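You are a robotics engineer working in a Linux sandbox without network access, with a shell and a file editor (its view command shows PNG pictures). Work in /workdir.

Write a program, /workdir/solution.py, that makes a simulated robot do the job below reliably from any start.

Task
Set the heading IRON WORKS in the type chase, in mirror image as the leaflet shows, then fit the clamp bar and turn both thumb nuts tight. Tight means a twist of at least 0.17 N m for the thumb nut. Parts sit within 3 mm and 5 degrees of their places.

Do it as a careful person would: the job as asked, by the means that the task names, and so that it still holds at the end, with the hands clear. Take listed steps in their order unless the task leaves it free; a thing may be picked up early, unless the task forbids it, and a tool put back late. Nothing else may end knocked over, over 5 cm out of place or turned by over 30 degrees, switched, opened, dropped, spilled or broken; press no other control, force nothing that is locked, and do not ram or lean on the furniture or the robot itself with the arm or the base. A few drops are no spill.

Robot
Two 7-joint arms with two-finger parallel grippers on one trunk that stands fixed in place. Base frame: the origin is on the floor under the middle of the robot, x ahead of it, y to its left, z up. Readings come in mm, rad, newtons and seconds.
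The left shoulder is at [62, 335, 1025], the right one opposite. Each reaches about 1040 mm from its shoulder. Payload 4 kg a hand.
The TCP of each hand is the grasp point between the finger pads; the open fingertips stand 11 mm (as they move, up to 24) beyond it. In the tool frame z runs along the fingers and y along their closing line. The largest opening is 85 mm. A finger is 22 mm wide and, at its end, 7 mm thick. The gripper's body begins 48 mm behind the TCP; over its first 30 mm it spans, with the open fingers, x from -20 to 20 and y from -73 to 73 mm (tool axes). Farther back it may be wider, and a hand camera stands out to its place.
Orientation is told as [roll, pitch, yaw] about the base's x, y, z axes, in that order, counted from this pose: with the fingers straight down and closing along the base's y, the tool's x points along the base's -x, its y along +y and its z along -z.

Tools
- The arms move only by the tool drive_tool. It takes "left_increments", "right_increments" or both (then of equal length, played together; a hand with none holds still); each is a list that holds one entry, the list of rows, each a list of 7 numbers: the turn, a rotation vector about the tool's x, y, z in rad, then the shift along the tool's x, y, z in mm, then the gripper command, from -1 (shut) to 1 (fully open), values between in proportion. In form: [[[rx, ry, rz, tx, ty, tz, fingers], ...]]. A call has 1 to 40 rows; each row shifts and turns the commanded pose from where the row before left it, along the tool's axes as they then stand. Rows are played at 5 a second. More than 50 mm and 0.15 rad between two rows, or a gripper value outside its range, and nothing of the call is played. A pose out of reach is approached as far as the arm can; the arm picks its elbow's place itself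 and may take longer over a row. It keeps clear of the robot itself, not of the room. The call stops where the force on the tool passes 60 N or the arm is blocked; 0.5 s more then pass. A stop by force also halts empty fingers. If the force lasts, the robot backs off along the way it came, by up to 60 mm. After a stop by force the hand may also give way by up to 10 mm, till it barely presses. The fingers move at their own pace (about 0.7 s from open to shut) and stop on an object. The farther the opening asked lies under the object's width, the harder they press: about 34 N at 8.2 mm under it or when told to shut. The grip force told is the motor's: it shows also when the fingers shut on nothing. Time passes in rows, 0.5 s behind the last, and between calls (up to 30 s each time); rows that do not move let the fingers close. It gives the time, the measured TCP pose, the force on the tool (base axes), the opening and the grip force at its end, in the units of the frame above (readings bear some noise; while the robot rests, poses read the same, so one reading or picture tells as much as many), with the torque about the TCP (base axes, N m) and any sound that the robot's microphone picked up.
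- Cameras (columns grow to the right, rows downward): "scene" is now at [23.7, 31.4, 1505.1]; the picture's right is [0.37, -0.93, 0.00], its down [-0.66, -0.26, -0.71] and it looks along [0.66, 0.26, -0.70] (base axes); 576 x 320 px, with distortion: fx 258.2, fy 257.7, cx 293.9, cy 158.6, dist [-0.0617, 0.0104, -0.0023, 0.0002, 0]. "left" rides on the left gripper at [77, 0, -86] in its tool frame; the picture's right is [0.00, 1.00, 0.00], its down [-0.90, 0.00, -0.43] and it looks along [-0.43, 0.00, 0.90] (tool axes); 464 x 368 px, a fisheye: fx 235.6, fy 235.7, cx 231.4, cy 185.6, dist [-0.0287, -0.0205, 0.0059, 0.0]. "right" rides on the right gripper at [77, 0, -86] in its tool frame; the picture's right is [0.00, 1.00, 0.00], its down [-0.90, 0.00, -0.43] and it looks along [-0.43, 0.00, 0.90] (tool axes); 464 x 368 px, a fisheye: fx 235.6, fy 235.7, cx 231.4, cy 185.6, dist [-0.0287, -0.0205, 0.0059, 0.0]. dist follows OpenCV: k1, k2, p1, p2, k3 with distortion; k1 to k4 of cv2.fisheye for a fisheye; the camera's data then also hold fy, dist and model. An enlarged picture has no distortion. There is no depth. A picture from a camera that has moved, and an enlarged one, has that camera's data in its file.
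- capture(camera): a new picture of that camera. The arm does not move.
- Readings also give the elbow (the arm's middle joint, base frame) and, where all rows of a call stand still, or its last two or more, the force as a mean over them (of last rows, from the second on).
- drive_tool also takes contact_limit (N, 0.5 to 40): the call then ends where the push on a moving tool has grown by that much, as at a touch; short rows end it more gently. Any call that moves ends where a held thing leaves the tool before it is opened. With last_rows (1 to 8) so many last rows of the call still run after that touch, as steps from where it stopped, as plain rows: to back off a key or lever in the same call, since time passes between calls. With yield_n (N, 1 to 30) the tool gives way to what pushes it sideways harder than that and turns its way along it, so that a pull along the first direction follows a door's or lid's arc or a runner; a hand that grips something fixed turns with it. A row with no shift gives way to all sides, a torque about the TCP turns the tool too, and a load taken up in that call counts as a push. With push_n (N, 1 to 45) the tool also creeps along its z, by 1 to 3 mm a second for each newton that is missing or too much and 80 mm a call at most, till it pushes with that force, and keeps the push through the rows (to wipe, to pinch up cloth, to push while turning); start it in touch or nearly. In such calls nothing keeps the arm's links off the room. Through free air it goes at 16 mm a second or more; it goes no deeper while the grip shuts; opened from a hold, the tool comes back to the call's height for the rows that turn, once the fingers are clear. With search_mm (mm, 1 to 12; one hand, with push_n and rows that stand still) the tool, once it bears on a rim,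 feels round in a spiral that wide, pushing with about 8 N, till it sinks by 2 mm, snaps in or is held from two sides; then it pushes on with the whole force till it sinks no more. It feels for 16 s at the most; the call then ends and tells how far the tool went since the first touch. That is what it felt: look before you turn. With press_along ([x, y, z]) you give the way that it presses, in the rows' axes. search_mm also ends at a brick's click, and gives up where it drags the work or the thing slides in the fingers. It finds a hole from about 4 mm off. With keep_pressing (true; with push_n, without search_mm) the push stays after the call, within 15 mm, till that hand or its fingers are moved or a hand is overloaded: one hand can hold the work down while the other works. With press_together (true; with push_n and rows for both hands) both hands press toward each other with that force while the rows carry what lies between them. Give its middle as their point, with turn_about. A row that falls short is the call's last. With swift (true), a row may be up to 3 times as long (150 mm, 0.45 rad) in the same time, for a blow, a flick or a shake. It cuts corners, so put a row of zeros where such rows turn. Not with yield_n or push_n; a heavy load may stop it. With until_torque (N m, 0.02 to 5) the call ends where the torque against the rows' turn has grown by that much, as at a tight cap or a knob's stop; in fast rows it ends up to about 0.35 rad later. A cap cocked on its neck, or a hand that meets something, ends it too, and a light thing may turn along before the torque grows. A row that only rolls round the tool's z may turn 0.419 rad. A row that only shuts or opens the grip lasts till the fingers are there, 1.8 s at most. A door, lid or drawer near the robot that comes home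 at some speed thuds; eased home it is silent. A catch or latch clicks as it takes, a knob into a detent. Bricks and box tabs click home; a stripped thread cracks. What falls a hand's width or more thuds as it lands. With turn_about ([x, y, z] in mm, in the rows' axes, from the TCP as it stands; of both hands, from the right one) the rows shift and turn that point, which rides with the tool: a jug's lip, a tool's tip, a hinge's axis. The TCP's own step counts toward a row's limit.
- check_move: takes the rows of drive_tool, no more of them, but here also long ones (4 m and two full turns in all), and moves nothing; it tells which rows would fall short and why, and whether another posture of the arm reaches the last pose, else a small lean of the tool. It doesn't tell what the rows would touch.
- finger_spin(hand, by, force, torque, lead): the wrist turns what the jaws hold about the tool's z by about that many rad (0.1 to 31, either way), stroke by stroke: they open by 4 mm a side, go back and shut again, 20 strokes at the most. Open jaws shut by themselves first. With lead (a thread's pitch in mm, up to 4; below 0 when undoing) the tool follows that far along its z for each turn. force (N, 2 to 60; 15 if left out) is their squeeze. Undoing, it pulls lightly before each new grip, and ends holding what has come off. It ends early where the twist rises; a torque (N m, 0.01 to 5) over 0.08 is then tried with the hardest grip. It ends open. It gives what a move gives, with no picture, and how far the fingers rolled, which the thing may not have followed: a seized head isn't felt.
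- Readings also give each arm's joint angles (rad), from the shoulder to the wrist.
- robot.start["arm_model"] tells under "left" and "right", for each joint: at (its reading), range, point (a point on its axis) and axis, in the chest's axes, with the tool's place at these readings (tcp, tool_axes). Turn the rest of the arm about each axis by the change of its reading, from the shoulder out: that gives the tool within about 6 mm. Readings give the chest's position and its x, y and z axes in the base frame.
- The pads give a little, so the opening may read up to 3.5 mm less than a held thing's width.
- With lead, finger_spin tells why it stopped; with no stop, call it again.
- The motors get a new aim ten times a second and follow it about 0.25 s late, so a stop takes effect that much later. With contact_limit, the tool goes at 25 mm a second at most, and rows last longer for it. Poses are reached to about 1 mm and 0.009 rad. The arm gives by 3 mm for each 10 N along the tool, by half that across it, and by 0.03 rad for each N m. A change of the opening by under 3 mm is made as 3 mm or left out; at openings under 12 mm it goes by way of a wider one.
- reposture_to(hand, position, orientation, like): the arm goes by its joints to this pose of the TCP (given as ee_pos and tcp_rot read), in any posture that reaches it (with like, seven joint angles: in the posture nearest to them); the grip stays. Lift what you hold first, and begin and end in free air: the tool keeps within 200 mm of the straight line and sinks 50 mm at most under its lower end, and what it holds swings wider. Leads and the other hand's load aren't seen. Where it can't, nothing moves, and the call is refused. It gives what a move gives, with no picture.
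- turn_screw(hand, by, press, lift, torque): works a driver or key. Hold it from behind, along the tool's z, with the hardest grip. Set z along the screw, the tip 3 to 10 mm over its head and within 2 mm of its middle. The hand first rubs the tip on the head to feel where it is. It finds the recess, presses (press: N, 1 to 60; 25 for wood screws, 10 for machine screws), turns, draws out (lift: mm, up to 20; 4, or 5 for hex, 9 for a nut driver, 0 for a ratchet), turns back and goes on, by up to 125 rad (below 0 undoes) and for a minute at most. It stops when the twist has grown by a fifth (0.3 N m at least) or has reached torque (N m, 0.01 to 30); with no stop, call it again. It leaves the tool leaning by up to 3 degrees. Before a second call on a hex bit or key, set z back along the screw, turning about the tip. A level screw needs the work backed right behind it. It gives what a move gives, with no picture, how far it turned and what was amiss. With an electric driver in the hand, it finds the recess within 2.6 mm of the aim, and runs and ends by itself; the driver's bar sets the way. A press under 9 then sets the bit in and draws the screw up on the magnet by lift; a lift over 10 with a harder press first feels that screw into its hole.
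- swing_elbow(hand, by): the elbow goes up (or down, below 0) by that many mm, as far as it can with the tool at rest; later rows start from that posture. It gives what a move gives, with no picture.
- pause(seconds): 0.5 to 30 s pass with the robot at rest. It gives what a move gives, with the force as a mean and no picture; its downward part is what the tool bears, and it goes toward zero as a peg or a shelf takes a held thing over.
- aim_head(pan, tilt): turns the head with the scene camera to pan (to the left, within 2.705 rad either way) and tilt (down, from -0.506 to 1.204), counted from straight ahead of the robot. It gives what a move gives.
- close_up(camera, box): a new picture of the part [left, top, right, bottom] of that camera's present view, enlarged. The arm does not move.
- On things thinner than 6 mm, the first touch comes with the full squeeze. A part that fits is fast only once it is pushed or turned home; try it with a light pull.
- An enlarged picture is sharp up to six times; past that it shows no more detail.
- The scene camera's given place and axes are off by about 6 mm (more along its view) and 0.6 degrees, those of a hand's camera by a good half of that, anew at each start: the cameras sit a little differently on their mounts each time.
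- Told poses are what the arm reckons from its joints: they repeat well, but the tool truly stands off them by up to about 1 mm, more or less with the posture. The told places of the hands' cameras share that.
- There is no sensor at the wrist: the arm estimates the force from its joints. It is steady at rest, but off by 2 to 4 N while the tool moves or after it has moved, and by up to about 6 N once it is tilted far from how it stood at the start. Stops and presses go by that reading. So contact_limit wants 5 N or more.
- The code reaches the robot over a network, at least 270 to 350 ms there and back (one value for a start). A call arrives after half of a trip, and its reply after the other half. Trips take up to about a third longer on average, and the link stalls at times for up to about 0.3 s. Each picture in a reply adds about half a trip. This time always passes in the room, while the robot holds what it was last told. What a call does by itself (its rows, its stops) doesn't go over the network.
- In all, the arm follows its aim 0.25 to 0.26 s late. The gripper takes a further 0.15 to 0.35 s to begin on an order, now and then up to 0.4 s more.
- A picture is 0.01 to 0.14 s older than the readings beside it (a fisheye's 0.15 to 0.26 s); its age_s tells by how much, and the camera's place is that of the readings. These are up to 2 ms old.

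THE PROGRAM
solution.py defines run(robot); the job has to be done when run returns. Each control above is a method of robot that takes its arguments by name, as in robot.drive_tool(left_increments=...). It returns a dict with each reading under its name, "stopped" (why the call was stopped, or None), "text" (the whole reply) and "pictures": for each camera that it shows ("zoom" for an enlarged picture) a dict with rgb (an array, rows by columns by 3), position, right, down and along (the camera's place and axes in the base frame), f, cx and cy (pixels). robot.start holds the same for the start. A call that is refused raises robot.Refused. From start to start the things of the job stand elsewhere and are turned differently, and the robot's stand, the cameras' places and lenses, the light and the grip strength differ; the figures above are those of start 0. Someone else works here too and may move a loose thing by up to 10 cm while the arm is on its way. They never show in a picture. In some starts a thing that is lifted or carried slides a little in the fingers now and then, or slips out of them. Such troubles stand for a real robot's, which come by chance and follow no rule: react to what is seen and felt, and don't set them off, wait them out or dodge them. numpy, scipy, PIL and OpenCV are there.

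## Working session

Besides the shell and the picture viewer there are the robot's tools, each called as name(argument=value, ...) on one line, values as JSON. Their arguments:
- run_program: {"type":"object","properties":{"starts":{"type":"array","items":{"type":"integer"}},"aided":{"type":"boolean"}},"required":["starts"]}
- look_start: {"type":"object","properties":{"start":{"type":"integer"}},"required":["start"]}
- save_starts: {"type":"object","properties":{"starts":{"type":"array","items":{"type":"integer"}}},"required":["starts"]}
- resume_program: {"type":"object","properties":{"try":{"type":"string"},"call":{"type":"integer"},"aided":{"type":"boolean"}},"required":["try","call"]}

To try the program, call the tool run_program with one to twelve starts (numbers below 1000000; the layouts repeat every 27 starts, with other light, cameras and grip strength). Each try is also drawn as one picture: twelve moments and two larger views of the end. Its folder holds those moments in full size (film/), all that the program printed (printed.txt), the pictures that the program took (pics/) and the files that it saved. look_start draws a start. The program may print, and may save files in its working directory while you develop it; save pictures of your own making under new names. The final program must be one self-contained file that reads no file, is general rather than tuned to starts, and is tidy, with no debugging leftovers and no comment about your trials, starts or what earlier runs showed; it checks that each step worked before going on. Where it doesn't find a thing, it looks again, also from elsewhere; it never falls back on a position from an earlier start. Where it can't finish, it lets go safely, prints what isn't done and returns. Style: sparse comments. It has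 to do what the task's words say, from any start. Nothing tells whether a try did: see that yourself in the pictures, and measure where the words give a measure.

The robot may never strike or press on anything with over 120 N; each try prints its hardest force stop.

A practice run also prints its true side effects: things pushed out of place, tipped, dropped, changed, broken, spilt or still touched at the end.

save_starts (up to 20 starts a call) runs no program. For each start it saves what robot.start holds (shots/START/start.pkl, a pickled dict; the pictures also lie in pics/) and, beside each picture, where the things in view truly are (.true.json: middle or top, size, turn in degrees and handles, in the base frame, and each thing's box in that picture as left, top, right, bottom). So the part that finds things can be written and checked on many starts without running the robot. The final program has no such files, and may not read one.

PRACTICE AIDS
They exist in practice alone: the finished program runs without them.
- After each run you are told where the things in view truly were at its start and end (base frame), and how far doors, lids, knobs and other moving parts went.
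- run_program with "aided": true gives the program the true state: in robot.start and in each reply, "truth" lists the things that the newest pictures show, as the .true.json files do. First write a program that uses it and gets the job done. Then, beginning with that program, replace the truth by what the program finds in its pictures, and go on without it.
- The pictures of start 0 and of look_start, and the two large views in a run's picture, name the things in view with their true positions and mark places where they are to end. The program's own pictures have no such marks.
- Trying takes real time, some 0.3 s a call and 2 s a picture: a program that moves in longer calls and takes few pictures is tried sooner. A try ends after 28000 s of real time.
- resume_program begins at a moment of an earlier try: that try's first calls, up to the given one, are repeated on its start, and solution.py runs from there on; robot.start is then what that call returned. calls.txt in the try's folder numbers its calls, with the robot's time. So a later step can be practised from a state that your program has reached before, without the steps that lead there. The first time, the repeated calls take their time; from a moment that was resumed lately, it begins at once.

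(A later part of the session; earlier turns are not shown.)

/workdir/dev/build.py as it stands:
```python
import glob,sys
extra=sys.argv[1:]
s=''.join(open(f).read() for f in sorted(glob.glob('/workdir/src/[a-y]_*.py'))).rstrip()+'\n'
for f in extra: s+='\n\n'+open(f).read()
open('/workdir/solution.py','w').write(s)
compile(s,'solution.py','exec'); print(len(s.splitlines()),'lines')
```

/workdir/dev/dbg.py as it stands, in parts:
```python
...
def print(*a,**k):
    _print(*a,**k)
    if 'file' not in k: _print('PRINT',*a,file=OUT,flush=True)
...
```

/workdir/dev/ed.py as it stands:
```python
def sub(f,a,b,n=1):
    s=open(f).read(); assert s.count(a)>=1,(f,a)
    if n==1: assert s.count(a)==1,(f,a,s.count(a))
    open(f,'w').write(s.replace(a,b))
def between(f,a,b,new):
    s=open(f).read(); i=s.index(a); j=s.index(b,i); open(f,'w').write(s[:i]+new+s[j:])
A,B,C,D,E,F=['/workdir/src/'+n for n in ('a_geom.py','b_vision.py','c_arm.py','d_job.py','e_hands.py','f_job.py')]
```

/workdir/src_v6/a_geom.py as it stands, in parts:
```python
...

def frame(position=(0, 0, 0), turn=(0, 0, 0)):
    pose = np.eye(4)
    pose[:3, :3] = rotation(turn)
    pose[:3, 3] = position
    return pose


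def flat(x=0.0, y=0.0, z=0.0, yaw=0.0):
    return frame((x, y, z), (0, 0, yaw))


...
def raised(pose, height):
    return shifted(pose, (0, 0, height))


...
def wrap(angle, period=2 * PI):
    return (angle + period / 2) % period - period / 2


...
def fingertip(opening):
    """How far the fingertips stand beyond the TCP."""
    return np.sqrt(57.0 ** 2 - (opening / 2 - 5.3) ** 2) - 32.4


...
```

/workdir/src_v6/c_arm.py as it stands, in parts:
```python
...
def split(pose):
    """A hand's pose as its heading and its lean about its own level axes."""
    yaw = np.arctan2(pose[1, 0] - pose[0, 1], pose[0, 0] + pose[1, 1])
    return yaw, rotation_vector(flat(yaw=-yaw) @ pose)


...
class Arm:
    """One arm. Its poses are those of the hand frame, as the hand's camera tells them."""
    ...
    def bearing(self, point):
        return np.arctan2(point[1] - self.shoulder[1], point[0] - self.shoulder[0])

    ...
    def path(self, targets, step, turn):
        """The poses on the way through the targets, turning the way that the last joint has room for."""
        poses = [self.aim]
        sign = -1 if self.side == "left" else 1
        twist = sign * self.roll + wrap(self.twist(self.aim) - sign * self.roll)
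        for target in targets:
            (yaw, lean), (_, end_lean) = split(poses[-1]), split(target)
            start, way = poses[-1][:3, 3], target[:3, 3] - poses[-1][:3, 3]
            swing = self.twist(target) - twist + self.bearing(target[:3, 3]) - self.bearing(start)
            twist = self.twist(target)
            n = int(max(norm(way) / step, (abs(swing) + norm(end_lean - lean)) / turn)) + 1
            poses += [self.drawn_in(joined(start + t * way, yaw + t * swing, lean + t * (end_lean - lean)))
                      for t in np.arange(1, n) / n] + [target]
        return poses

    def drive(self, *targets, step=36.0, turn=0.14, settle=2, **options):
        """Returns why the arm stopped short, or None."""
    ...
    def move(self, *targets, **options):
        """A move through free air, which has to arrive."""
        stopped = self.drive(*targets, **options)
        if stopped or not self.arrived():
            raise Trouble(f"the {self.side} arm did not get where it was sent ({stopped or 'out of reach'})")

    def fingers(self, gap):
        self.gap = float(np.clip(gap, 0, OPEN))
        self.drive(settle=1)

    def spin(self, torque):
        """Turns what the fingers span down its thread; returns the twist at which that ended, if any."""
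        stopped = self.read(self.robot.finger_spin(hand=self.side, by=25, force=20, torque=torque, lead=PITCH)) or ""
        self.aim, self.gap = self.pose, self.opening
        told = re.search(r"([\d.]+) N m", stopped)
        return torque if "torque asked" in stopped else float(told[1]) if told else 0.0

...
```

```bash
cd /workdir && grep -h -A1 " fit_nut l" runs/0{2,3}*/trace.txt | grep -v '^--' | cut -c1-200 | head -150
```

```text
290 fit_nut l t 565.4 [748.9, 321.3, 800.6] F [-2.2, 0.4, 1.6] op 24.1 q7 0.0 
291 fit_nut l t 567.6 [749.5, 320.8, 794.7] F [-5.0, 1.2, 7.4] op 24.1 q7 0.0 
292 spin<run_down<fit_nut l t 629.9 [749.1, 320.9, 791.8] F [-3.6, 2.6, 1.3] op 36.0 q7 2.8  fingers rolled=15.533 strokes=6
333 fit_nut l t 1134.2 [689.6, 321.3, 799.9] F [-0.9, 0.4, 0.9] op 23.1 q7 -0.1 
334 fit_nut l t 1136.5 [689.5, 320.9, 794.4] F [-2.2, 0.0, 0.2] op 23.1 q7 -0.1 stopped in row 7 (left hand): the force on the tool changed by as much
335 spin<run_down<fit_nut l t 1198.1 [689.0, 320.8, 791.5] F [-1.3, 1.5, 3.6] op 35.6 q7 2.8  fingers rolled=15.708 strokes=6
278 fit_nut l t 521.9 [762.7, 227.0, 799.7] F [-1.0, 1.0, 1.6] op 23.1 q7 -0.0 
279 fit_nut l t 523.6 [763.0, 227.2, 794.3] F [-2.3, 1.2, 3.2] op 23.1 q7 -0.0 stopped in row 5 (left hand): the force on the tool changed by as much
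280 spin<run_down<fit_nut l t 585.5 [761.9, 227.6, 791.5] F [-0.2, 1.8, 1.2] op 35.6 q7 2.7  fingers rolled=15.359 strokes=6
298 fit_nut l t 776.6 [766.1, 287.8, 799.7] F [-1.2, 0.4, 0.4] op 23.1 q7 0.0 
299 fit_nut l t 778.3 [767.0, 287.0, 794.3] F [-3.0, 1.5, 2.0] op 23.1 q7 0.0 stopped in row 4 (left hand): the force on the tool changed by as much
300 spin<run_down<fit_nut l t 839.5 [766.5, 287.1, 791.4] F [-1.4, 2.4, 2.9] op 35.6 q7 2.7  fingers rolled=15.359 strokes=6
283 fit_nut l t 549.8 [768.4, 384.5, 800.5] F [-1.4, -0.4, -0.3] op 24.2 q7 -0.0 
284 fit_nut l t 551.5 [768.0, 384.2, 795.3] F [-1.9, 0.4, 1.4] op 24.2 q7 -0.0 stopped in row 4 (left hand): the force on the tool changed by as much
285 spin<run_down<fit_nut l t 612.9 [766.6, 384.3, 792.9] F [-1.5, -2.0, 1.1] op 35.5 q7 2.7  fingers rolled=15.359 strokes=6
313 fit_nut l t 794.4 [709.8, 398.6, 802.4] F [-2.3, -1.4, -0.2] op 23.8 q7 0.0 
314 fit_nut l t 796.6 [710.1, 397.9, 795.5] F [-3.6, -0.1, 4.8] op 23.8 q7 0.0 
315 spin<run_down<fit_nut l t 858.6 [708.2, 397.7, 794.2] F [-2.4, 0.0, -0.1] op 35.1 q7 2.7  fingers rolled=15.533 strokes=6
276 fit_nut l t 530.7 [628.8, 295.1, 799.8] F [1.9, 0.2, 1.5] op 23.5 q7 0.2 
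277 fit_nut l t 532.4 [628.9, 295.4, 793.4] F [2.3, 0.8, 2.7] op 23.5 q7 0.2 stopped in row 5 (left hand): the force on the tool changed by as much
278 spin<run_down<fit_nut l t 594.2 [628.2, 295.6, 791.1] F [2.4, 0.4, 0.5] op 35.3 q7 2.9  fingers rolled=15.882 strokes=6
297 fit_nut l t 732.7 [569.1, 301.8, 799.9] F [2.9, -0.1, 1.7] op 23.5 q7 0.0 
298 fit_nut l t 734.5 [569.1, 301.6, 793.7] F [2.7, 0.1, 1.4] op 23.5 q7 0.0 stopped in row 5 (left hand): the force on the tool changed by as much
299 spin<run_down<fit_nut l t 797.1 [568.3, 301.6, 791.9] F [3.5, 1.1, -0.4] op 35.3 q7 2.8  fingers rolled=16.057 strokes=6
271 fit_nut l t 516.6 [651.3, 178.3, 801.1] F [1.5, -0.8, -1.3] op 23.5 q7 0.0 
272 fit_nut l t 518.5 [651.8, 177.0, 794.3] F [-0.6, 0.3, -0.1] op 23.5 q7 0.0 stopped in row 5 (left hand): the force on the tool changed by as much
273 spin<run_down<fit_nut l t 580.7 [652.2, 177.2, 791.5] F [-1.6, 1.4, -2.2] op 35.3 q7 2.7  fingers rolled=15.708 strokes=6
304 fit_nut l t 780.4 [708.6, 189.5, 799.6] F [0.5, 0.4, -1.4] op 24.1 q7 -0.0 
305 fit_nut l t 782.4 [709.2, 189.5, 796.2] F [-1.0, 0.8, 0.0] op 24.1 q7 -0.0 stopped in row 6 (left hand): the force on the tool changed by as much
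306 spin<run_down<fit_nut l t 846.2 [709.9, 189.6, 792.1] F [-0.4, 1.7, -0.3] op 36.4 q7 2.7  fingers rolled=15.533 strokes=6
345 fit_nut l t 652.4 [746.1, 165.5, 799.6] F [0.2, 0.2, 0.1] op 23.2 q7 0.1 
346 fit_nut l t 654.1 [747.4, 165.4, 793.7] F [0.4, -0.2, 1.3] op 23.2 q7 0.1 stopped in row 5 (left hand): the force on the tool changed by as much
347 spin<run_down<fit_nut l t 716.5 [745.8, 165.4, 790.3] F [-0.7, 0.9, -0.3] op 35.2 q7 2.7  fingers rolled=15.359 strokes=6
365 fit_nut l t 896.6 [752.7, 224.9, 801.3] F [0.7, -0.6, -1.5] op 23.2 q7 0.0 
366 fit_nut l t 898.5 [753.9, 224.9, 794.6] F [-0.4, 0.6, -0.2] op 23.2 q7 0.0 stopped in row 5 (left hand): the force on the tool changed by as much
367 spin<run_down<fit_nut l t 960.1 [752.7, 225.1, 792.0] F [1.2, -0.3, -1.4] op 35.2 q7 2.7  fingers rolled=15.359 strokes=6
280 fit_nut l t 556.3 [689.7, 171.4, 800.1] F [0.8, 2.7, 1.8] op 24.0 q7 0.1 
281 fit_nut l t 558.6 [689.8, 171.1, 794.4] F [-2.1, 1.8, 5.6] op 24.0 q7 0.1 
282 spin<run_down<fit_nut l t 620.2 [688.9, 171.4, 791.9] F [1.2, 3.1, 0.4] op 35.6 q7 2.9  fingers rolled=15.708 strokes=6
301 fit_nut l t 838.5 [748.0, 161.8, 799.1] F [2.2, 0.8, 0.1] op 23.5 q7 0.0 
302 fit_nut l t 840.5 [748.2, 162.2, 793.5] F [0.7, 1.1, 2.9] op 23.5 q7 0.0 stopped in row 5 (left hand): the force on the tool changed by as much
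303 spin<run_down<fit_nut l t 901.6 [748.3, 161.6, 790.0] F [-0.4, 2.5, 1.8] op 35.2 q7 2.7  fingers rolled=15.359 strokes=6
283 fit_nut l t 536.6 [675.7, 119.6, 800.6] F [-0.5, 1.3, 0.1] op 23.9 q7 0.1 
284 fit_nut l t 538.9 [675.9, 119.5, 794.3] F [-0.6, 1.5, 4.3] op 23.9 q7 0.1 
285 spin<run_down<fit_nut l t 600.3 [674.3, 119.9, 791.7] F [-0.7, 0.5, 0.6] op 35.7 q7 2.7  fingers rolled=15.533 strokes=6
316 fit_nut l t 779.8 [734.2, 127.7, 800.6] F [-0.7, 1.3, -0.3] op 23.5 q7 0.0 
317 fit_nut l t 782.0 [734.8, 126.9, 794.7] F [-2.4, 2.1, 4.1] op 23.5 q7 -0.0 
318 spin<run_down<fit_nut l t 844.1 [733.8, 127.2, 792.8] F [-0.8, 1.1, 0.3] op 35.3 q7 2.7  fingers rolled=15.359 strokes=6
328 fit_nut l t 637.9 [744.1, 328.9, 802.4] F [0.4, 0.9, -0.4] op 23.5 q7 0.1 
329 fit_nut l t 640.0 [743.9, 328.9, 795.0] F [0.7, 0.7, 1.1] op 23.5 q7 0.1 stopped in row 6 (left hand): the force on the tool changed by as much
330 spin<run_down<fit_nut l t 701.1 [742.8, 328.9, 792.1] F [-0.4, 0.9, -0.7] op 35.7 q7 2.6  fingers rolled=15.359 strokes=6
358 fit_nut l t 877.2 [684.7, 323.3, 800.5] F [-0.6, 0.4, 1.1] op 24.1 q7 0.0 
359 fit_nut l t 879.0 [685.1, 322.8, 794.6] F [0.5, 0.5, 2.0] op 24.1 q7 0.0 stopped in row 5 (left hand): the force on the tool changed by as much
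360 spin<run_down<fit_nut l t 942.1 [682.3, 322.9, 790.6] F [-0.5, -0.3, 1.1] op 36.0 q7 2.8  fingers rolled=15.708 strokes=6
238 fit_nut l t 476.9 [729.8, 309.1, 801.0] F [0.6, -0.6, -2.1] op 23.9 q7 0.0 
239 fit_nut l t 478.8 [729.5, 309.1, 796.8] F [0.6, -0.5, 0.6] op 23.9 q7 0.0 stopped in row 5 (left hand): the force on the tool changed by as much
240 spin<run_down<fit_nut l t 540.8 [730.3, 308.7, 793.9] F [1.4, 0.0, -1.0] op 36.4 q7 2.8  fingers rolled=15.533 strokes=6
268 fit_nut l t 749.4 [671.3, 316.4, 799.7] F [1.7, 0.8, -0.4] op 23.2 q7 0.0 
269 fit_nut l t 751.1 [671.2, 316.4, 794.3] F [0.8, -0.3, -0.4] op 23.2 q7 0.0 stopped in row 4 (left hand): the force on the tool changed by as much
270 spin<run_down<fit_nut l t 812.8 [670.4, 316.5, 791.0] F [1.1, 0.7, -0.8] op 35.1 q7 2.8  fingers rolled=15.708 strokes=6
276 fit_nut l t 573.1 [749.4, 321.1, 800.8] F [0.0, -0.8, 0.1] op 24.0 q7 -0.0 
277 fit_nut l t 575.4 [750.8, 321.1, 795.7] F [-0.2, -0.1, 4.9] op 24.0 q7 -0.0 
278 spin<run_down<fit_nut l t 637.2 [749.9, 321.1, 793.5] F [-0.7, 0.0, -0.7] op 35.6 q7 2.8  fingers rolled=15.533 strokes=6
250 fit_nut l t 498.3 [722.0, 247.5, 800.3] F [0.5, 0.3, -1.1] op 23.2 q7 -0.0 
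251 fit_nut l t 500.2 [723.3, 247.7, 793.5] F [0.0, -1.0, -0.6] op 23.2 q7 -0.0 stopped in row 5 (left hand): the force on the tool changed by as much
252 spin<run_down<fit_nut l t 561.3 [723.4, 247.6, 789.9] F [-0.9, -1.2, 0.1] op 35.6 q7 2.7  fingers rolled=15.533 strokes=6
282 fit_nut l t 775.2 [697.2, 301.8, 799.9] F [-0.5, 0.5, 0.0] op 23.2 q7 -0.1 
283 fit_nut l t 776.9 [697.7, 301.9, 793.8] F [-0.2, 0.5, 0.3] op 23.2 q7 -0.1 stopped in row 5 (left hand): the force on the tool changed by as much
284 spin<run_down<fit_nut l t 838.5 [696.1, 301.9, 790.6] F [-0.5, -0.9, -0.1] op 35.6 q7 2.8  fingers rolled=15.708 strokes=6
401 fit_nut l t 1011.6 [724.7, 342.7, 801.0] F [1.1, 1.1, -0.8] op 24.1 q7 0.0 
402 fit_nut l t 1013.5 [725.2, 342.2, 794.5] F [1.9, 0.4, -0.7] op 24.1 q7 0.0 stopped in row 5 (left hand): the force on the tool changed by as much
403 spin<run_down<fit_nut l t 1076.4 [724.7, 342.2, 792.6] F [2.2, 0.3, 0.3] op 36.0 q7 2.7  fingers rolled=15.533 strokes=6
431 fit_nut l t 1320.0 [666.3, 332.8, 800.3] F [2.4, 0.0, 0.4] op 23.7 q7 0.0 
432 fit_nut l t 1322.2 [666.3, 332.5, 795.1] F [2.4, -0.2, 1.4] op 23.7 q7 0.0 stopped in row 6 (left hand): the force on the tool changed by as much
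433 spin<run_down<fit_nut l t 1383.8 [665.0, 332.3, 792.5] F [1.0, -0.2, 0.4] op 36.4 q7 2.8  fingers rolled=15.708 strokes=6
304 fit_nut l t 597.3 [734.4, 257.5, 800.9] F [1.4, -0.5, -2.9] op 23.5 q7 -0.1 
305 fit_nut l t 599.5 [734.0, 256.8, 794.1] F [0.7, -0.3, 0.2] op 23.5 q7 -0.1 stopped in row 6 (left hand): the force on the tool changed by as much
306 spin<run_down<fit_nut l t 661.1 [732.3, 256.8, 789.8] F [0.9, -0.1, -0.7] op 36.3 q7 2.8  fingers rolled=15.533 strokes=6
330 fit_nut l t 1039.7 [672.2, 255.8, 799.8] F [0.0, -0.5, -0.5] op 23.1 q7 0.0 
331 fit_nut l t 1041.4 [672.8, 255.4, 793.7] F [1.2, 0.5, -0.2] op 23.1 q7 0.0 stopped in row 5 (left hand): the force on the tool changed by as much
332 spin<run_down<fit_nut l t 1103.5 [672.7, 255.4, 790.8] F [0.7, 0.5, -1.5] op 35.6 q7 2.8  fingers rolled=15.708 strokes=6
272 fit_nut l t 520.4 [768.5, 311.9, 799.9] F [1.8, 0.4, 1.1] op 24.0 q7 -0.1 
273 fit_nut l t 522.1 [768.9, 312.2, 794.9] F [1.5, 0.1, 2.0] op 24.0 q7 -0.1 stopped in row 4 (left hand): the force on the tool changed by as much
274 spin<run_down<fit_nut l t 583.8 [769.1, 312.1, 791.6] F [1.0, -1.8, 1.8] op 35.6 q7 2.7  fingers rolled=15.359 strokes=6
302 fit_nut l t 757.3 [710.5, 323.6, 800.5] F [1.0, -1.6, 1.2] op 24.0 q7 0.0 
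303 fit_nut l t 759.1 [710.5, 324.1, 794.2] F [2.0, 0.6, 2.1] op 24.0 q7 0.0 stopped in row 5 (left hand): the force on the tool changed by as much
304 spin<run_down<fit_nut l t 821.7 [709.9, 324.6, 790.9] F [1.2, -0.7, 1.6] op 35.6 q7 2.8  fingers rolled=15.708 strokes=6
262 fit_nut l t 486.4 [673.5, 125.5, 799.7] F [-0.4, 2.7, -2.1] op 23.9 q7 0.1 
263 fit_nut l t 488.6 [673.6, 124.8, 794.1] F [-1.8, 3.5, -0.1] op 23.9 q7 0.1 stopped in row 7 (left hand): the force on the tool changed by as much
264 spin<run_down<fit_nut l t 552.5 [673.7, 125.2, 791.1] F [0.2, -0.3, -0.2] op 36.0 q7 2.7  fingers rolled=15.533 strokes=6
297 fit_nut l t 844.5 [733.8, 127.2, 800.0] F [0.3, 1.4, 0.8] op 23.6 q7 -0.0 
298 fit_nut l t 846.2 [733.9, 126.4, 794.2] F [1.6, 0.1, 0.1] op 23.6 q7 -0.0 stopped in row 5 (left hand): the force on the tool changed by as much
299 spin<run_down<fit_nut l t 907.9 [733.4, 126.4, 791.8] F [-0.6, 2.2, -1.7] op 35.6 q7 2.7  fingers rolled=15.359 strokes=6
292 fit_nut l t 566.8 [770.4, 361.2, 799.7] F [0.6, -0.1, -0.3] op 24.0 q7 0.1 
293 fit_nut l t 568.5 [771.1, 361.6, 794.0] F [1.0, 0.2, 1.0] op 24.0 q7 0.1 stopped in row 5 (left hand): the force on the tool changed by as much
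294 spin<run_down<fit_nut l t 631.0 [771.1, 361.4, 790.4] F [0.1, -0.9, -0.6] op 36.0 q7 2.7  fingers rolled=15.359 strokes=6
324 fit_nut l t 885.4 [711.5, 362.5, 800.6] F [-0.3, -0.4, -0.7] op 24.0 q7 0.0 
325 fit_nut l t 887.6 [710.9, 362.7, 794.2] F [-0.3, -0.7, 2.9] op 24.0 q7 0.0 
326 spin<run_down<fit_nut l t 949.9 [710.4, 362.4, 791.2] F [0.9, -1.1, 1.3] op 35.5 q7 2.9  fingers rolled=15.708 strokes=6
482 fit_nut l t 1180.4 [679.6, 121.0, 800.7] F [0.6, -1.8, -0.2] op 24.0 q7 -0.0 
483 fit_nut l t 1182.2 [679.8, 121.2, 794.1] F [-0.4, -0.5, 1.2] op 24.0 q7 -0.0 stopped in row 5 (left hand): the force on the tool changed by as much
484 spin<_s<run_down<fit_nut l t 1243.8 [679.3, 120.9, 790.7] F [1.7, -0.6, -0.7] op 35.6 q7 2.8  fingers rolled=15.708 strokes=6
513 fit_nut l t 1420.2 [738.5, 129.3, 800.6] F [1.5, -0.9, -2.5] op 23.6 q7 0.0 
514 fit_nut l t 1422.4 [739.0, 128.6, 794.4] F [2.0, -0.8, -0.2] op 23.6 q7 0.0 stopped in row 7 (left hand): the force on the tool changed by as much
515 spin<_s<run_down<fit_nut l t 1483.7 [738.3, 128.8, 792.7] F [1.6, 0.3, -2.6] op 35.2 q7 2.7  fingers rolled=15.359 strokes=6
```

```bash
cd /workdir && grep -n "fit_nut\|HOLD nut\|CHASE" runs/032_start203/trace.txt | head -80 | tail -40 | cut -c1-200; ls runs/031_start203/pics | tail -50
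```

```text
689:CHASE True [699.72 199.94 739.7 ] 97.5
699:CHASE True [699.67 199.35 739.46] 97.5
708:HOLD nut [ 0.21 -0.01 -0.51] [ 0.18  0.01 -0.22] q 0.89
709:HOLD nut [-0.24  0.01 -0.08] [ 0.19 -0.82 -0.22] q 0.89
729:CHASE True [699.8  199.73 739.56] 97.5
738:HOLD nut [-0.84  0.08  0.31] [-0.09  0.08  0.05] q 0.89
739:HOLD nut [-1.38  0.1   1.04] [-0.11  0.18  0.05] q 0.89
742:HOLD nut [-0.8   0.12  0.85] [-0.13 -0.34  0.05] q 0.87
743:HOLD nut [-0.8   0.12  0.86] [-0.13 -0.35  0.05] q 0.88
745:CHASE True [699.65 199.48 739.57] 97.4
746:482 fit_nut l t 1180.4 [679.6, 121.0, 800.7] F [0.6, -1.8, -0.2] op 24.0 q7 -0.0 
747:483 fit_nut l t 1182.2 [679.8, 121.2, 794.1] F [-0.4, -0.5, 1.2] op 24.0 q7 -0.0 stopped in row 5 (left hand): the force on the tool changed by as much
748:484 spin<_s<run_down<fit_nut l t 1243.8 [679.3, 120.9, 790.7] F [1.7, -0.6, -0.7] op 35.6 q7 2.8  fingers rolled=15.708 strokes=6
773:485 span_nut<run_down<fit_nut l t 1252.7 [679.3, 120.4, 790.5] F [1.1, 0.7, -0.8] op 35.6 q7 -2.2 
774:486 span_nut<run_down<fit_nut l t 1254.9 [679.7, 120.9, 791.0] F [-0.8, -1.5, 0.2] op 35.6 q7 -2.8 
775:487 spin<_s<run_down<fit_nut l t 1320.4 [679.3, 121.1, 787.4] F [0.7, -0.1, 1.6] op 35.2 q7 2.1  fingers rolled=17.977 strokes=6
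800:488 span_nut<run_down<fit_nut l t 1321.8 [679.6, 121.2, 789.3] F [0.9, -0.5, 0.3] op 35.2 q7 2.1 
801:489 spin<_s<run_down<fit_nut l t 1358.0 [679.4, 121.3, 788.9] F [1.0, -0.8, 1.5] op 35.2 q7 0.2 the twist at the wrist rose to the torque asked for fingers rolled=4.067 strokes=4
827:490 span_nut<run_down<fit_nut l t 1359.4 [679.3, 121.3, 790.0] F [0.8, -0.7, 1.6] op 35.2 q7 0.2 
828:491 spin<_s<run_down<fit_nut l t 1387.5 [679.4, 121.2, 789.7] F [-0.7, 0.5, -0.5] op 35.2 q7 0.2 the twist at the wrist rose to the torque asked for fingers rolled=2.967 strokes=4
854:492 check<fit_nut l t 1388.9 [679.3, 121.6, 825.3] F [1.3, -1.1, 0.6] op 35.2 q7 0.2 
855:493 pic 148 check<fit_nut
856:CHASE True [699.55 199.25 739.63] 97.3
876:HOLD nut [-0.38  0.06 -0.01] [ 0.06 -0.03  0.08] q 0.88
877:HOLD nut [-0.75  0.07  0.43] [ 0.05 -0.29  0.08] q 0.88
880:HOLD nut [-0.11  0.06  0.14] [ 0.04 -1.03  0.08] q 0.86
881:HOLD nut [-0.11  0.06  0.14] [ 0.04 -1.02  0.08] q 0.86
883:CHASE True [699.59 199.19 739.61] 97.3
884:513 fit_nut l t 1420.2 [738.5, 129.3, 800.6] F [1.5, -0.9, -2.5] op 23.6 q7 0.0 
885:514 fit_nut l t 1422.4 [739.0, 128.6, 794.4] F [2.0, -0.8, -0.2] op 23.6 q7 0.0 stopped in row 7 (left hand): the force on the tool changed by as much
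886:515 spin<_s<run_down<fit_nut l t 1483.7 [738.3, 128.8, 792.7] F [1.6, 0.3, -2.6] op 35.2 q7 2.7  fingers rolled=15.359 strokes=6
911:516 span_nut<run_down<fit_nut l t 1485.1 [738.3, 129.0, 790.6] F [-0.6, -1.6, -1.7] op 35.2 q7 2.7 
912:517 spin<_s<run_down<fit_nut l t 1557.1 [738.6, 128.8, 785.7] F [0.8, -1.1, -0.2] op 35.2 q7 2.7  fingers rolled=15.708 strokes=6
937:518 span_nut<run_down<fit_nut l t 1558.5 [738.7, 129.3, 790.1] F [-0.1, -0.8, -1.3] op 35.2 q7 2.7 
938:519 spin<_s<run_down<fit_nut l t 1609.2 [738.2, 129.0, 788.8] F [1.8, 1.1, 0.7] op 35.2 q7 -0.6 the twist at the wrist rose to the torque asked for fingers rolled=6.946 strokes=5
964:520 span_nut<run_down<fit_nut l t 1610.6 [738.5, 128.9, 789.7] F [1.9, -0.7, 0.9] op 35.2 q7 -0.6 
965:521 spin<_s<run_down<fit_nut l t 1622.8 [738.9, 129.1, 789.8] F [2.6, -0.9, 1.6] op 35.2 q7 -0.6 the twist at the wrist rose to the torque asked for fingers rolled=0.017 strokes=2
991:522 check<fit_nut l t 1624.3 [738.5, 129.2, 825.1] F [0.5, -0.2, -0.8] op 35.2 q7 -0.6 
992:523 pic 154 check<fit_nut
993:CHASE True [699.23 199.48 739.41] 97.4
371_zoom.json
371_zoom.png
383_zoom.json
383_zoom.png
388_zoom.json
388_zoom.png
390_zoom.json
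390_zoom.png
391_zoom.json
391_zoom.png
417_zoom.json
417_zoom.png
419_zoom.json
419_zoom.png
421_zoom.json
421_zoom.png
423_zoom.json
423_zoom.png
426_zoom.json
426_zoom.png
428_zoom.json
428_zoom.png
430_zoom.json
430_zoom.png
432_zoom.json
432_zoom.png
434_zoom.json
434_zoom.png
445_zoom.json
445_zoom.png
447_zoom.json
447_zoom.png
449_zoom.json
449_zoom.png
454_zoom.json
454_zoom.png
456_zoom.json
456_zoom.png
457_zoom.json
457_zoom.png
490_zoom.json
490_zoom.png
518_zoom.json
518_zoom.png
546_zoom.json
546_zoom.png
550_zoom.json
550_zoom.png
552_zoom.json
552_zoom.png
```

```bash
cd /workdir && sed -n 420,520p runs/031_start203/calls.txt | awk '{printf "%s %s %s | ", $1,$2,substr($4,1,6)} NR%6==0{print ""}'; echo; cat dev/load.py | head -40
```

```text
420 1227.7 drive_ | 421 1287.8 finger | 422 1289.2 drive_ | 423 1361.2 finger | 424 1362.6 drive_ | 425 1434.5 finger | 
426 1435.9 drive_ | 427 1507.5 finger | 428 1508.9 drive_ | 429 1581.1 finger | 430 1582.5 drive_ | 431 1653.8 finger | 
432 1655.2 drive_ | 433 1656.8 drive_ | 434 1657.1 close_ | 435 1659.0 drive_ | 436 1730.4 finger | 437 1731.8 drive_ | 
438 1803.5 finger | 439 1804.9 drive_ | 440 1876.4 finger | 441 1877.8 drive_ | 442 1949.4 finger | 443 1950.8 drive_ | 
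444 2022.4 finger | 445 2023.8 drive_ | 446 2095.6 finger | 447 2097.1 drive_ | 448 2168.2 finger | 449 2169.6 drive_ | 
450 2242.0 finger | 451 2243.4 drive_ | 452 2314.4 finger | 453 2315.9 drive_ | 454 2388.3 finger | 455 2389.7 drive_ | 
456 2391.2 drive_ | 457 2391.6 close_ | 458 2393.5 drive_ | 459 2465.1 finger | 460 2466.5 drive_ | 461 2538.1 finger | 
462 2539.5 drive_ | 463 2611.5 finger | 464 2612.9 drive_ | 465 2684.7 finger | 466 2686.1 drive_ | 467 2758.8 finger | 
468 2760.2 drive_ | 469 2832.2 finger | 470 2833.6 drive_ | 471 2905.2 finger | 472 2906.7 drive_ | 473 2978.3 finger | 
474 2979.7 drive_ | 475 3051.6 finger | 476 3053.1 drive_ | 477 3124.5 finger | 478 3125.9 drive_ | 479 3127.4 drive_ | 
480 3127.7 close_ | 481 3129.6 drive_ | 482 3130.6 drive_ | 483 3136.8 drive_ | 484 3137.2 close_ | 485 3141.6 drive_ | 
486 3141.9 close_ | 487 3148.4 drive_ | 
import glob,pickle,time,json,types
G={}
for f in sorted(glob.glob('/workdir/src/[a-y]_*.py')): exec(compile(open(f).read(),f,'exec'),G)
globals().update({k:v for k,v in G.items() if not k.startswith('__')})
np.set_printoptions(precision=2,suppress=True,linewidth=200)
def kind_of(n): return {'type chase':'chase','spacing block':'spacer','clamp bar':'bar','thumb nut':'nut'}.get(n, n[7].upper() if n.startswith('letter') else None)
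def mkarm(e=None,op=85): return types.SimpleNamespace(lens=np.zeros(6) if e is None else np.array(e,float),opening=op)
def overlay(view,items,z=2,cover=()):
    im=cv2.resize((255*(view.rgb/255)**.7).astype(np.uint8),None,fx=z,fy=z,interpolation=cv2.INTER_CUBIC)
    for shape,pose in items:
        local=inv(view.camera)@pose; s=visible_samples(view,shape,local,cover)
        for uv in view.pixels(apply(local,s[:,:3])): cv2.circle(im,tuple(int(q) for q in (uv+.5)*z),1,(0,255,0),-1)
    return im[...,::-1].copy()
def loadlog(d):
    L=pickle.load(open(glob.glob(f'/workdir/runs/{d}*/log.pkl')[0] if '/' not in d else d,'rb'))
    for e in L:
        if e.get('pic') is not None and e['pic']['rgb'].ndim<3: e['pic']['rgb']=cv2.imdecode(e['pic']['rgb'],1)
    return L
def viewof(e,lens=None): return View(e['pic'],mkarm(e['lens'] if lens is None else lens,e['opening']))
```

```bash
cd /workdir && cat > dev/x5.py <<'EOF'
np.set_printoptions(precision=2, suppress=True, linewidth=220)
def show(r): print('\n'.join(l for l in r['text'].split('\n') if not l.startswith(('right','chest','head'))),'\n')
def truth(r):
    for t in r.get('truth',[]):
        if any(k in str(t.get('name')) for k in ('nut','chase','bar')): print({k:v for k,v in t.items() if k not in ('box',)})
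def run(robot):
    show(robot.start)
    r=robot.capture(camera='left'); truth(r)
    r=robot.close_up(camera='left',box=[150,150,310,330])
    r=robot.drive_tool(left_increments=[[[0,0,0,0,0,0,2*14/85-1]]*2],push_n=8,search_mm=3); show(r)
    r=robot.close_up(camera='left',box=[150,150,310,330]); truth(r)
    for i in range(1):
        r=robot.finger_spin(hand='left',by=25,force=20,torque=.3,lead=1.25); show(r)
    r=robot.close_up(camera='left',box=[150,150,310,330]); truth(r)
EOF
python dev/build.py dev/x5.py
```

```text
2093 lines
```

resume_program(try="031_start203", call=316, aided=true)

```text
start 203: the program ran to its end; ended at 731 s after 6 calls; force stops 0; side effects: none; picture: runs/035_start203/film.png
truly, at the start (base frame, mm): type chase middle [732.0, 186.0, 755.0], turned 98.0 degrees; spacing block middle [698.0, 394.0, 749.0], turned 129.0 degrees; letter i block middle [634.0, 640.0, 752.0], turned 172.0 degrees; letter r block middle [574.0, 315.0, 752.0], turned 52.0 degrees; letter o block middle [544.0, 98.0, 752.0], turned -97.0 degrees; letter n block middle [628.0, 336.0, 752.0], turned 92.0 degrees; spacing block middle [787.0, 448.0, 749.0], turned 24.0 degrees; letter w block middle [611.0, 251.0, 752.0], turned -47.0 degrees; letter o block middle [559.0, 494.0, 752.0], turned 157.0 degrees; letter r block middle [623.0, 459.0, 752.0], turned -142.0 degrees; letter k block middle [583.0, 180.0, 752.0], turned -44.0 degrees; letter s block middle [675.0, 612.0, 752.0], turned 156.0 degrees; clamp bar middle [749.0, -146.0, 745.0], turned 21.0 degrees; thumb nut middle [714.0, -38.0, 746.0], turned 135.0 degrees; thumb nut middle [587.0, 1.0, 746.0], turned 22.0 degrees; letter e block middle [690.0, 560.0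, 752.0], turned -90.0 degrees
truly, at the end (base frame, mm): type chase middle [698.0, 198.0, 755.0], turned 97.0 degrees; spacing block middle [665.0, 271.0, 759.0], turned 97.0 degrees; letter i block middle [667.0, 255.0, 762.0], turned 97.0 degrees; letter r block middle [670.0, 237.0, 762.0], turned 97.0 degrees; letter o block middle [715.0, 238.0, 762.0], turned -83.0 degrees; letter n block middle [676.0, 187.0, 762.0], turned -82.0 degrees; spacing block middle [679.0, 163.0, 759.0], turned 98.0 degrees; letter w block middle [711.0, 268.0, 762.0], turned 97.0 degrees; letter o block middle [673.0, 213.0, 762.0], turned 98.0 degrees; letter r block middle [719.0, 214.0, 762.0], turned 97.0 degrees; letter k block middle [722.0, 191.0, 762.0], turned 97.0 degrees; letter s block middle [724.0, 169.0, 762.0], turned 97.0 degrees; clamp bar middle [706.0, 133.0, 755.0], turned 97.0 degrees; thumb nut middle [714.0, -38.0, 746.0], turned 135.0 degrees; thumb nut middle [678.0, 120.0, 770.0], turned -144.0 degrees; slide leaflet middle [956.0, 25.0, 873.0], turned 90.0 degrees
 [740.0, 770.0]}
{'name': 'clamp bar', 'centre': [706.0, 133.0, 755.0], 'size': [46.0, 100.0, 10.0], 'yaw': 97.0, 'tilt': 0, 'foot_top_z': [750.0, 760.0]}
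{'name': 'thumb nut', 'centre': [714.0, -38.0, 746.0], 'size': [24.0, 24.0, 12.0], 'yaw': 135.0, 'tilt': 0, 'foot_top_z': [740.0, 752.0]}
{'name': 'thumb nut', 'centre': [676.0, 121.0, 776.0], 'size': [24.0, 24.0, 12.0], 'yaw': 39.0, 'tilt': 0, 'foot_top_z': [770.0, 782.0]}
clock: 668.7
left_ee_pos: [679.7, 120.1, 794.4]
left_tcp_rot: [0.002, -0.012, 2.812]
left_ft_force: [0.9, 0.2, 0.0]
left_mean force: [-1.22, 0.24, 7.05]
left_ft_torque: [-0.03, 0.06, -0.03]
left_opening: 24.0
left_finger_force: 35.3
left_joint angles: [0.297, 1.072, -0.07, 0.902, 0.065, 1.182, -0.026]
left_elbow: [415.2, 227.1, 1227.0]
left joints allow a turn about the tool's z of: [3.491, -3.316]
the left tool went since the first touch: [1.5, -0.4, -2.7]
stopped in row 2 (left hand): it sank and bears again, or is held from two sides; the commanded pose is now the measured one 

{'name': 'type chase', 'centre': [698.0, 198.0, 755.0], 'size': [200.0, 110.0, 30.0], 'yaw': 97.0, 'tilt': 0, 'foot_top_z': [740.0, 770.0]}
{'name': 'clamp bar', 'centre': [706.0, 133.0, 755.0], 'size': [46.0, 100.0, 10.0], 'yaw': 97.0, 'tilt': 0, 'foot_top_z': [750.0, 760.0]}
{'name': 'thumb nut', 'centre': [714.0, -38.0, 746.0], 'size': [24.0, 24.0, 12.0], 'yaw': 135.0, 'tilt': 0, 'foot_top_z': [740.0, 752.0]}
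{'name': 'thumb nut', 'centre': [678.0, 120.0, 773.0], 'size': [24.0, 24.0, 12.0], 'yaw': 38.0, 'tilt': 0, 'foot_top_z': [767.0, 779.0]}
clock: 730.8
left_ee_pos: [677.8, 120.6, 792.1]
left_tcp_rot: [0.01, 0.021, -0.335]
left_ft_force: [0.9, -0.3, 0.1]
left_mean force: [0.96, -0.28, -0.05]
left_ft_torque: [-0.02, 0.15, 0.13]
left_opening: 35.6
left_finger_force: 0.0
left_joint angles: [0.117, 1.154, -0.621, 0.887, 0.602, 1.267, 2.862]
left_elbow: [441.2, 292.0, 1199.0]
fingers rolled: 15.708
strokes: 6 

{'name': 'type chase', 'centre': [698.0, 198.0, 755.0], 'size': [200.0, 110.0, 30.0], 'yaw': 97.0, 'tilt': 0, 'foot_top_z': [740.0, 770.0]}
{'name': 'clamp bar', 'centre': [706.0, 133.0, 755.0], 'size': [46.0, 100.0, 10.0], 'yaw': 97.0, 'tilt': 0, 'foot_top_z': [750.0, 760.0]}
{'name': 'thumb nut', 'centre': [714.0, -38.0, 746.0], 'size': [24.0, 24.0, 12.0], 'yaw': 135.0, 'tilt': 0, 'foot_top_z': [740.0, 752.0]}
{'name': 'thumb nut', 'centre': [678.0, 120.0, 770.0], 'size': [24.0, 24.0, 12.0], 'yaw': -144.0, 'tilt': 0, 'foot_top_z': [764.0, 776.0]}
```

```bash
cd /workdir && cat > dev/x5.py <<'EOF'
np.set_printoptions(precision=2, suppress=True, linewidth=220)
def show(r): print('\n'.join(l for l in r['text'].split('\n') if not l.startswith(('right','chest','head','left_joint','left_elbow'))),'\n')
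def truth(r):
    for t in r.get('truth',[]):
        if any(k in str(t.get('name')) for k in ('nut','chase')): print({k:v for k,v in t.items() if k not in ('box','size')})
def run(robot):
    show(robot.start)
    r=robot.capture(camera='left'); truth(r)
    r=robot.close_up(camera='left',box=[150,150,310,330])
    r=robot.finger_spin(hand='left',by=6,force=20,torque=.3,lead=1.25); show(r)
    r=robot.close_up(camera='left',box=[150,150,310,330]); truth(r)
    r=robot.drive_tool(left_increments=[[[0,0,0,0,0,0,2*14/85-1]]]); show(r)
    r=robot.close_up(camera='left',box=[150,150,310,330]); truth(r)
    r=robot.finger_spin(hand='left',by=6,force=50,torque=.3,lead=1.25); show(r)
    r=robot.close_up(camera='left',box=[150,150,310,330]); truth(r)
EOF
python dev/build.py dev/x5.py
```

```text
2094 lines
```

resume_program(try="031_start203", call=424, aided=true)

```text
start 203: the program ran to its end; ended at 980 s after 8 calls; force stops 1, the hardest at 60 N; side effects: none; picture: runs/036_start203/film.png
truly, at the start (base frame, mm): type chase middle [732.0, 186.0, 755.0], turned 98.0 degrees; spacing block middle [698.0, 394.0, 749.0], turned 129.0 degrees; letter i block middle [634.0, 640.0, 752.0], turned 172.0 degrees; letter r block middle [574.0, 315.0, 752.0], turned 52.0 degrees; letter o block middle [544.0, 98.0, 752.0], turned -97.0 degrees; letter n block middle [628.0, 336.0, 752.0], turned 92.0 degrees; spacing block middle [787.0, 448.0, 749.0], turned 24.0 degrees; letter w block middle [611.0, 251.0, 752.0], turned -47.0 degrees; letter o block middle [559.0, 494.0, 752.0], turned 157.0 degrees; letter r block middle [623.0, 459.0, 752.0], turned -142.0 degrees; letter k block middle [583.0, 180.0, 752.0], turned -44.0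 degrees; letter s block middle [675.0, 612.0, 752.0], turned 156.0 degrees; clamp bar middle [749.0, -146.0, 745.0], turned 21.0 degrees; thumb nut middle [714.0, -38.0, 746.0], turned 135.0 degrees; thumb nut middle [587.0, 1.0, 746.0], turned 22.0 degrees; letter e block middle [690.0, 560.0, 752.0], turned -90.0 degrees
truly, at the end (base frame, mm): type chase middle [698.0, 198.0, 755.0], turned 97.0 degrees; spacing block middle [665.0, 271.0, 759.0], turned 97.0 degrees; letter i block middle [667.0, 255.0, 762.0], turned 97.0 degrees; letter r block middle [670.0, 237.0, 762.0], turned 97.0 degrees; letter o block middle [715.0, 238.0, 762.0], turned -83.0 degrees; letter n block middle [677.0, 187.0, 762.0], turned -83.0 degrees; spacing block middle [680.0, 163.0, 759.0], turned 97.0 degrees; letter w block middle [711.0, 268.0, 762.0], turned 97.0 degrees; letter o block middle [673.0, 213.0, 762.0], turned 97.0 degrees; letter r block middle [719.0, 214.0, 762.0], turned 97.0 degrees; letter k block middle [722.0, 191.0, 762.0], turned 97.0 degrees; letter s block middle [724.0, 169.0, 762.0], turned 97.0 degrees; clamp bar middle [707.0, 132.0, 755.0], turned 97.0 degrees; thumb nut middle [690.0, 71.0, 746.0], turned -39.0 degrees; thumb nut middle [617.0, 137.0, 746.0], turned 40.0 degrees; slide leaflet middle [956.0, 25.0, 873.0], turned 90.0 degrees
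, -0.01]
left_opening: 34.8
left_finger_force: 0.0
left joints allow a turn about the tool's z of: [6.109, 0.0]
stops so far: 1, the hardest at 60 N 

{'name': 'type chase', 'centre': [698.0, 198.0, 755.0], 'yaw': 97.0, 'tilt': 0, 'foot_top_z': [740.0, 770.0]}
{'name': 'thumb nut', 'centre': [690.0, 71.0, 746.0], 'yaw': -39.0, 'tilt': 180, 'foot_top_z': [740.0, 752.0]}
{'name': 'thumb nut', 'centre': [617.0, 137.0, 746.0], 'yaw': 40.0, 'tilt': 180, 'foot_top_z': [740.0, 752.0]}
clock: 974.4
left_ee_pos: [689.3, 109.2, 796.8]
left_tcp_rot: [-0.016, -0.007, 0.089]
left_ft_force: [1.7, -0.7, 0.7]
left_mean force: [1.7, -0.67, 0.69]
left_ft_torque: [0.06, 0.39, 0.0]
left_opening: 0.0
left_finger_force: 32.7
stops so far: 1, the hardest at 60 N
fingers rolled: 0.0
strokes: 0
stopped: the jaws are shut, and hold nothing 

{'name': 'type chase', 'centre': [698.0, 198.0, 755.0], 'yaw': 97.0, 'tilt': 0, 'foot_top_z': [740.0, 770.0]}
{'name': 'thumb nut', 'centre': [690.0, 71.0, 746.0], 'yaw': -39.0, 'tilt': 180, 'foot_top_z': [740.0, 752.0]}
{'name': 'thumb nut', 'centre': [617.0, 137.0, 746.0], 'yaw': 40.0, 'tilt': 180, 'foot_top_z': [740.0, 752.0]}
clock: 976.3
left_ee_pos: [689.3, 109.2, 796.8]
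left_tcp_rot: [-0.016, -0.007, 0.089]
left_ft_force: [1.7, -0.6, 0.7]
left_mean force: [1.7, -0.67, 0.69]
left_ft_torque: [0.05, 0.4, 0.0]
left_opening: 14.0
left_finger_force: 0.0
left joints allow a turn about the tool's z of: [6.109, 0.0]
stops so far: 1, the hardest at 60 N 

{'name': 'type chase', 'centre': [698.0, 198.0, 755.0], 'yaw': 97.0, 'tilt': 0, 'foot_top_z': [740.0, 770.0]}
{'name': 'thumb nut', 'centre': [690.0, 71.0, 746.0], 'yaw': -39.0, 'tilt': 180, 'foot_top_z': [740.0, 752.0]}
{'name': 'thumb nut', 'centre': [617.0, 137.0, 746.0], 'yaw': 40.0, 'tilt': 180, 'foot_top_z': [740.0, 752.0]}
clock: 979.5
left_ee_pos: [689.3, 109.2, 796.8]
left_tcp_rot: [-0.016, -0.007, 0.089]
left_ft_force: [1.7, -0.6, 0.7]
left_mean force: [1.7, -0.65, 0.68]
left_ft_torque: [0.05, 0.38, -0.01]
left_opening: 0.0
left_finger_force: 33.0
stops so far: 1, the hardest at 60 N
fingers rolled: 0.0
strokes: 0
stopped: the jaws are shut, and hold nothing 

{'name': 'type chase', 'centre': [698.0, 198.0, 755.0], 'yaw': 97.0, 'tilt': 0, 'foot_top_z': [740.0, 770.0]}
{'name': 'thumb nut', 'centre': [690.0, 71.0, 746.0], 'yaw': -39.0, 'tilt': 180, 'foot_top_z': [740.0, 752.0]}
{'name': 'thumb nut', 'centre': [617.0, 137.0, 746.0], 'yaw': 40.0, 'tilt': 180, 'foot_top_z': [740.0, 752.0]}
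```

```bash
cd /workdir && python - <<'EOF'
import cv2,numpy as np,json
d='runs/031_start203/pics/'
ims=[]
for n in (447,449,454,456,457,490,518,546):
    im=cv2.imread(d+f'{n}_zoom.png'); j=json.load(open(d+f'{n}_zoom.json')); print(n,im.shape,np.round(j['position'],1))
    im=cv2.resize(im,(460,380)); im=(255*(im/255)**.7).astype(np.uint8); cv2.putText(im,str(n),(5,20),0,.7,(0,255,0),2); ims.append(im)
cv2.imwrite('tmp_a.png',np.vstack([np.hstack(ims[:4]),np.hstack(ims[4:])]))
EOF
ls runs/031_start203/film
```

```text
447 (464, 464, 3) [662.2 290.8 967.6]
449 (464, 464, 3) [690.8 148.4 913.4]
454 (464, 464, 3) [687.2  -4.  853.6]
456 (464, 464, 3) [749.5  96.9 898.8]
457 (464, 464, 3) [749.5  96.9 898.8]
490 (464, 464, 3) [604.  137.9 911.3]
518 (464, 464, 3) [604.3 141.  911.2]
546 (464, 464, 3) [605.3 146.3 911.9]
00_0s.png
01_80s.png
02_132s.png
03_208s.png
04_342s.png
05_535s.png
06_775s.png
07_1076s.png
08_1434s.png
09_2022s.png
10_2611s.png
11_3149s.png
```

View /workdir/tmp_a.png

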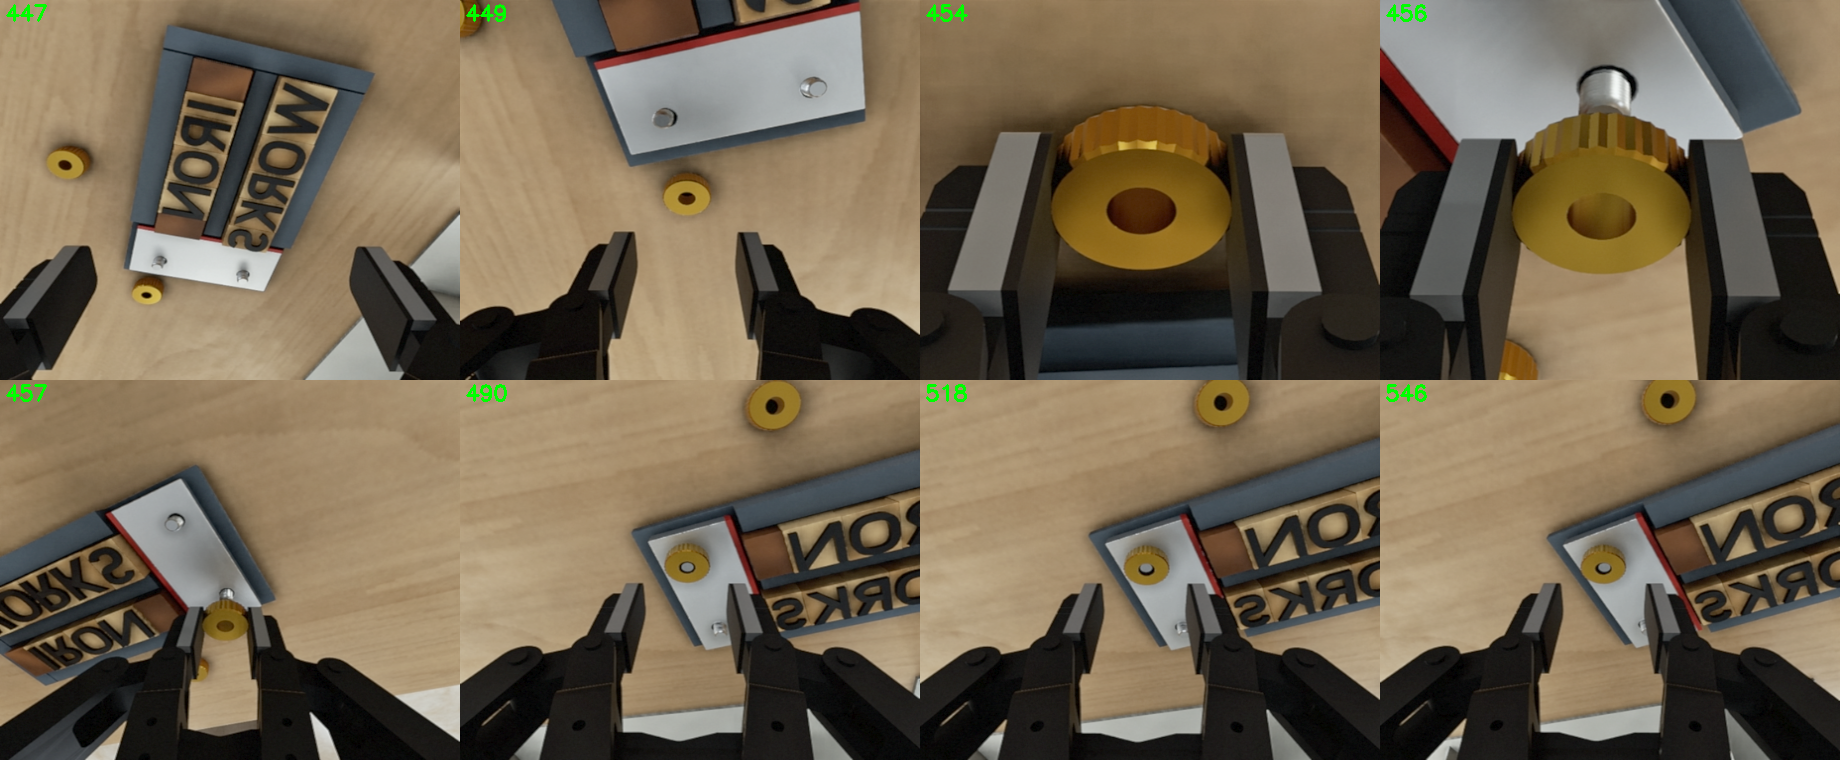

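```bash
cd /workdir && cat > dev/x5.py <<'EOF'
np.set_printoptions(precision=2, suppress=True, linewidth=220)
def show(r): print(' | '.join(l for l in r['text'].split('\n') if l.startswith(('left_ee','left_ft_f','left_open','stop','fingers','strokes','the left'))))
def truth(r):
    for t in r.get('truth',[]):
        if 'nut' in str(t.get('name')): print('   ',t['centre'],t['yaw'],t['tilt'])
_rd=Arm.read
def _r(self,reply): self.last=reply; return _rd(self,reply)
Arm.read=_r
def run(robot):
    st=dict(robot.start); st['pictures']=dict(left=None,right=None)
    class R:
        start=st; Refused=robot.Refused
        def __getattr__(s,n): return getattr(robot,n)
    arm=Arm(R(),'left')
    def pic(): r=robot.close_up(camera='left',box=[170,170,290,300]); truth(r); return r
    arm.gap=36; arm.move(raised(arm.aim,50))
    yaw=2.8
    h=flat(617+1.5,137,742.5+fingertip(24),yaw)
    arm.move(raised(h,60)); arm.move(raised(h,20)); pic(); arm.drive(h,contact_limit=8); show(arm.last); arm.fingers(14); show(arm.last)
    s=flat(679.6,120.3,760+2.5+fingertip(24),yaw)
    arm.move(raised(h,60),raised(s,40)); pic(); arm.move(raised(s,14)); pic()
    arm.drive(raised(s,5),contact_limit=6,step=2.0); show(arm.last); pic()
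    arm.drive(raised(s,0),contact_limit=6,step=2.0); show(arm.last); pic()
    for i in range(3):
        arm.spin(.3); show(arm.last); pic()
        arm.move(flat(*s[:2,3],766+fingertip(24),split(arm.aim)[0]))
EOF
python - <<'EOF'
import sys; sys.path.insert(0,'/workdir/dev')
from ed import *
sub(C,'''            swing = self.twist(target) - twist + self.bearing(target[:3, 3]) - self.bearing(start)
            twist = self.twist(target)
''','''            change = self.twist(target) - twist
            change = wrap(change) if abs(wrap(change)) < 0.15 else change
            swing = change + self.bearing(target[:3, 3]) - self.bearing(start)
            twist += change
''')
EOF
python dev/build.py dev/x5.py
```

```text
2107 lines
```

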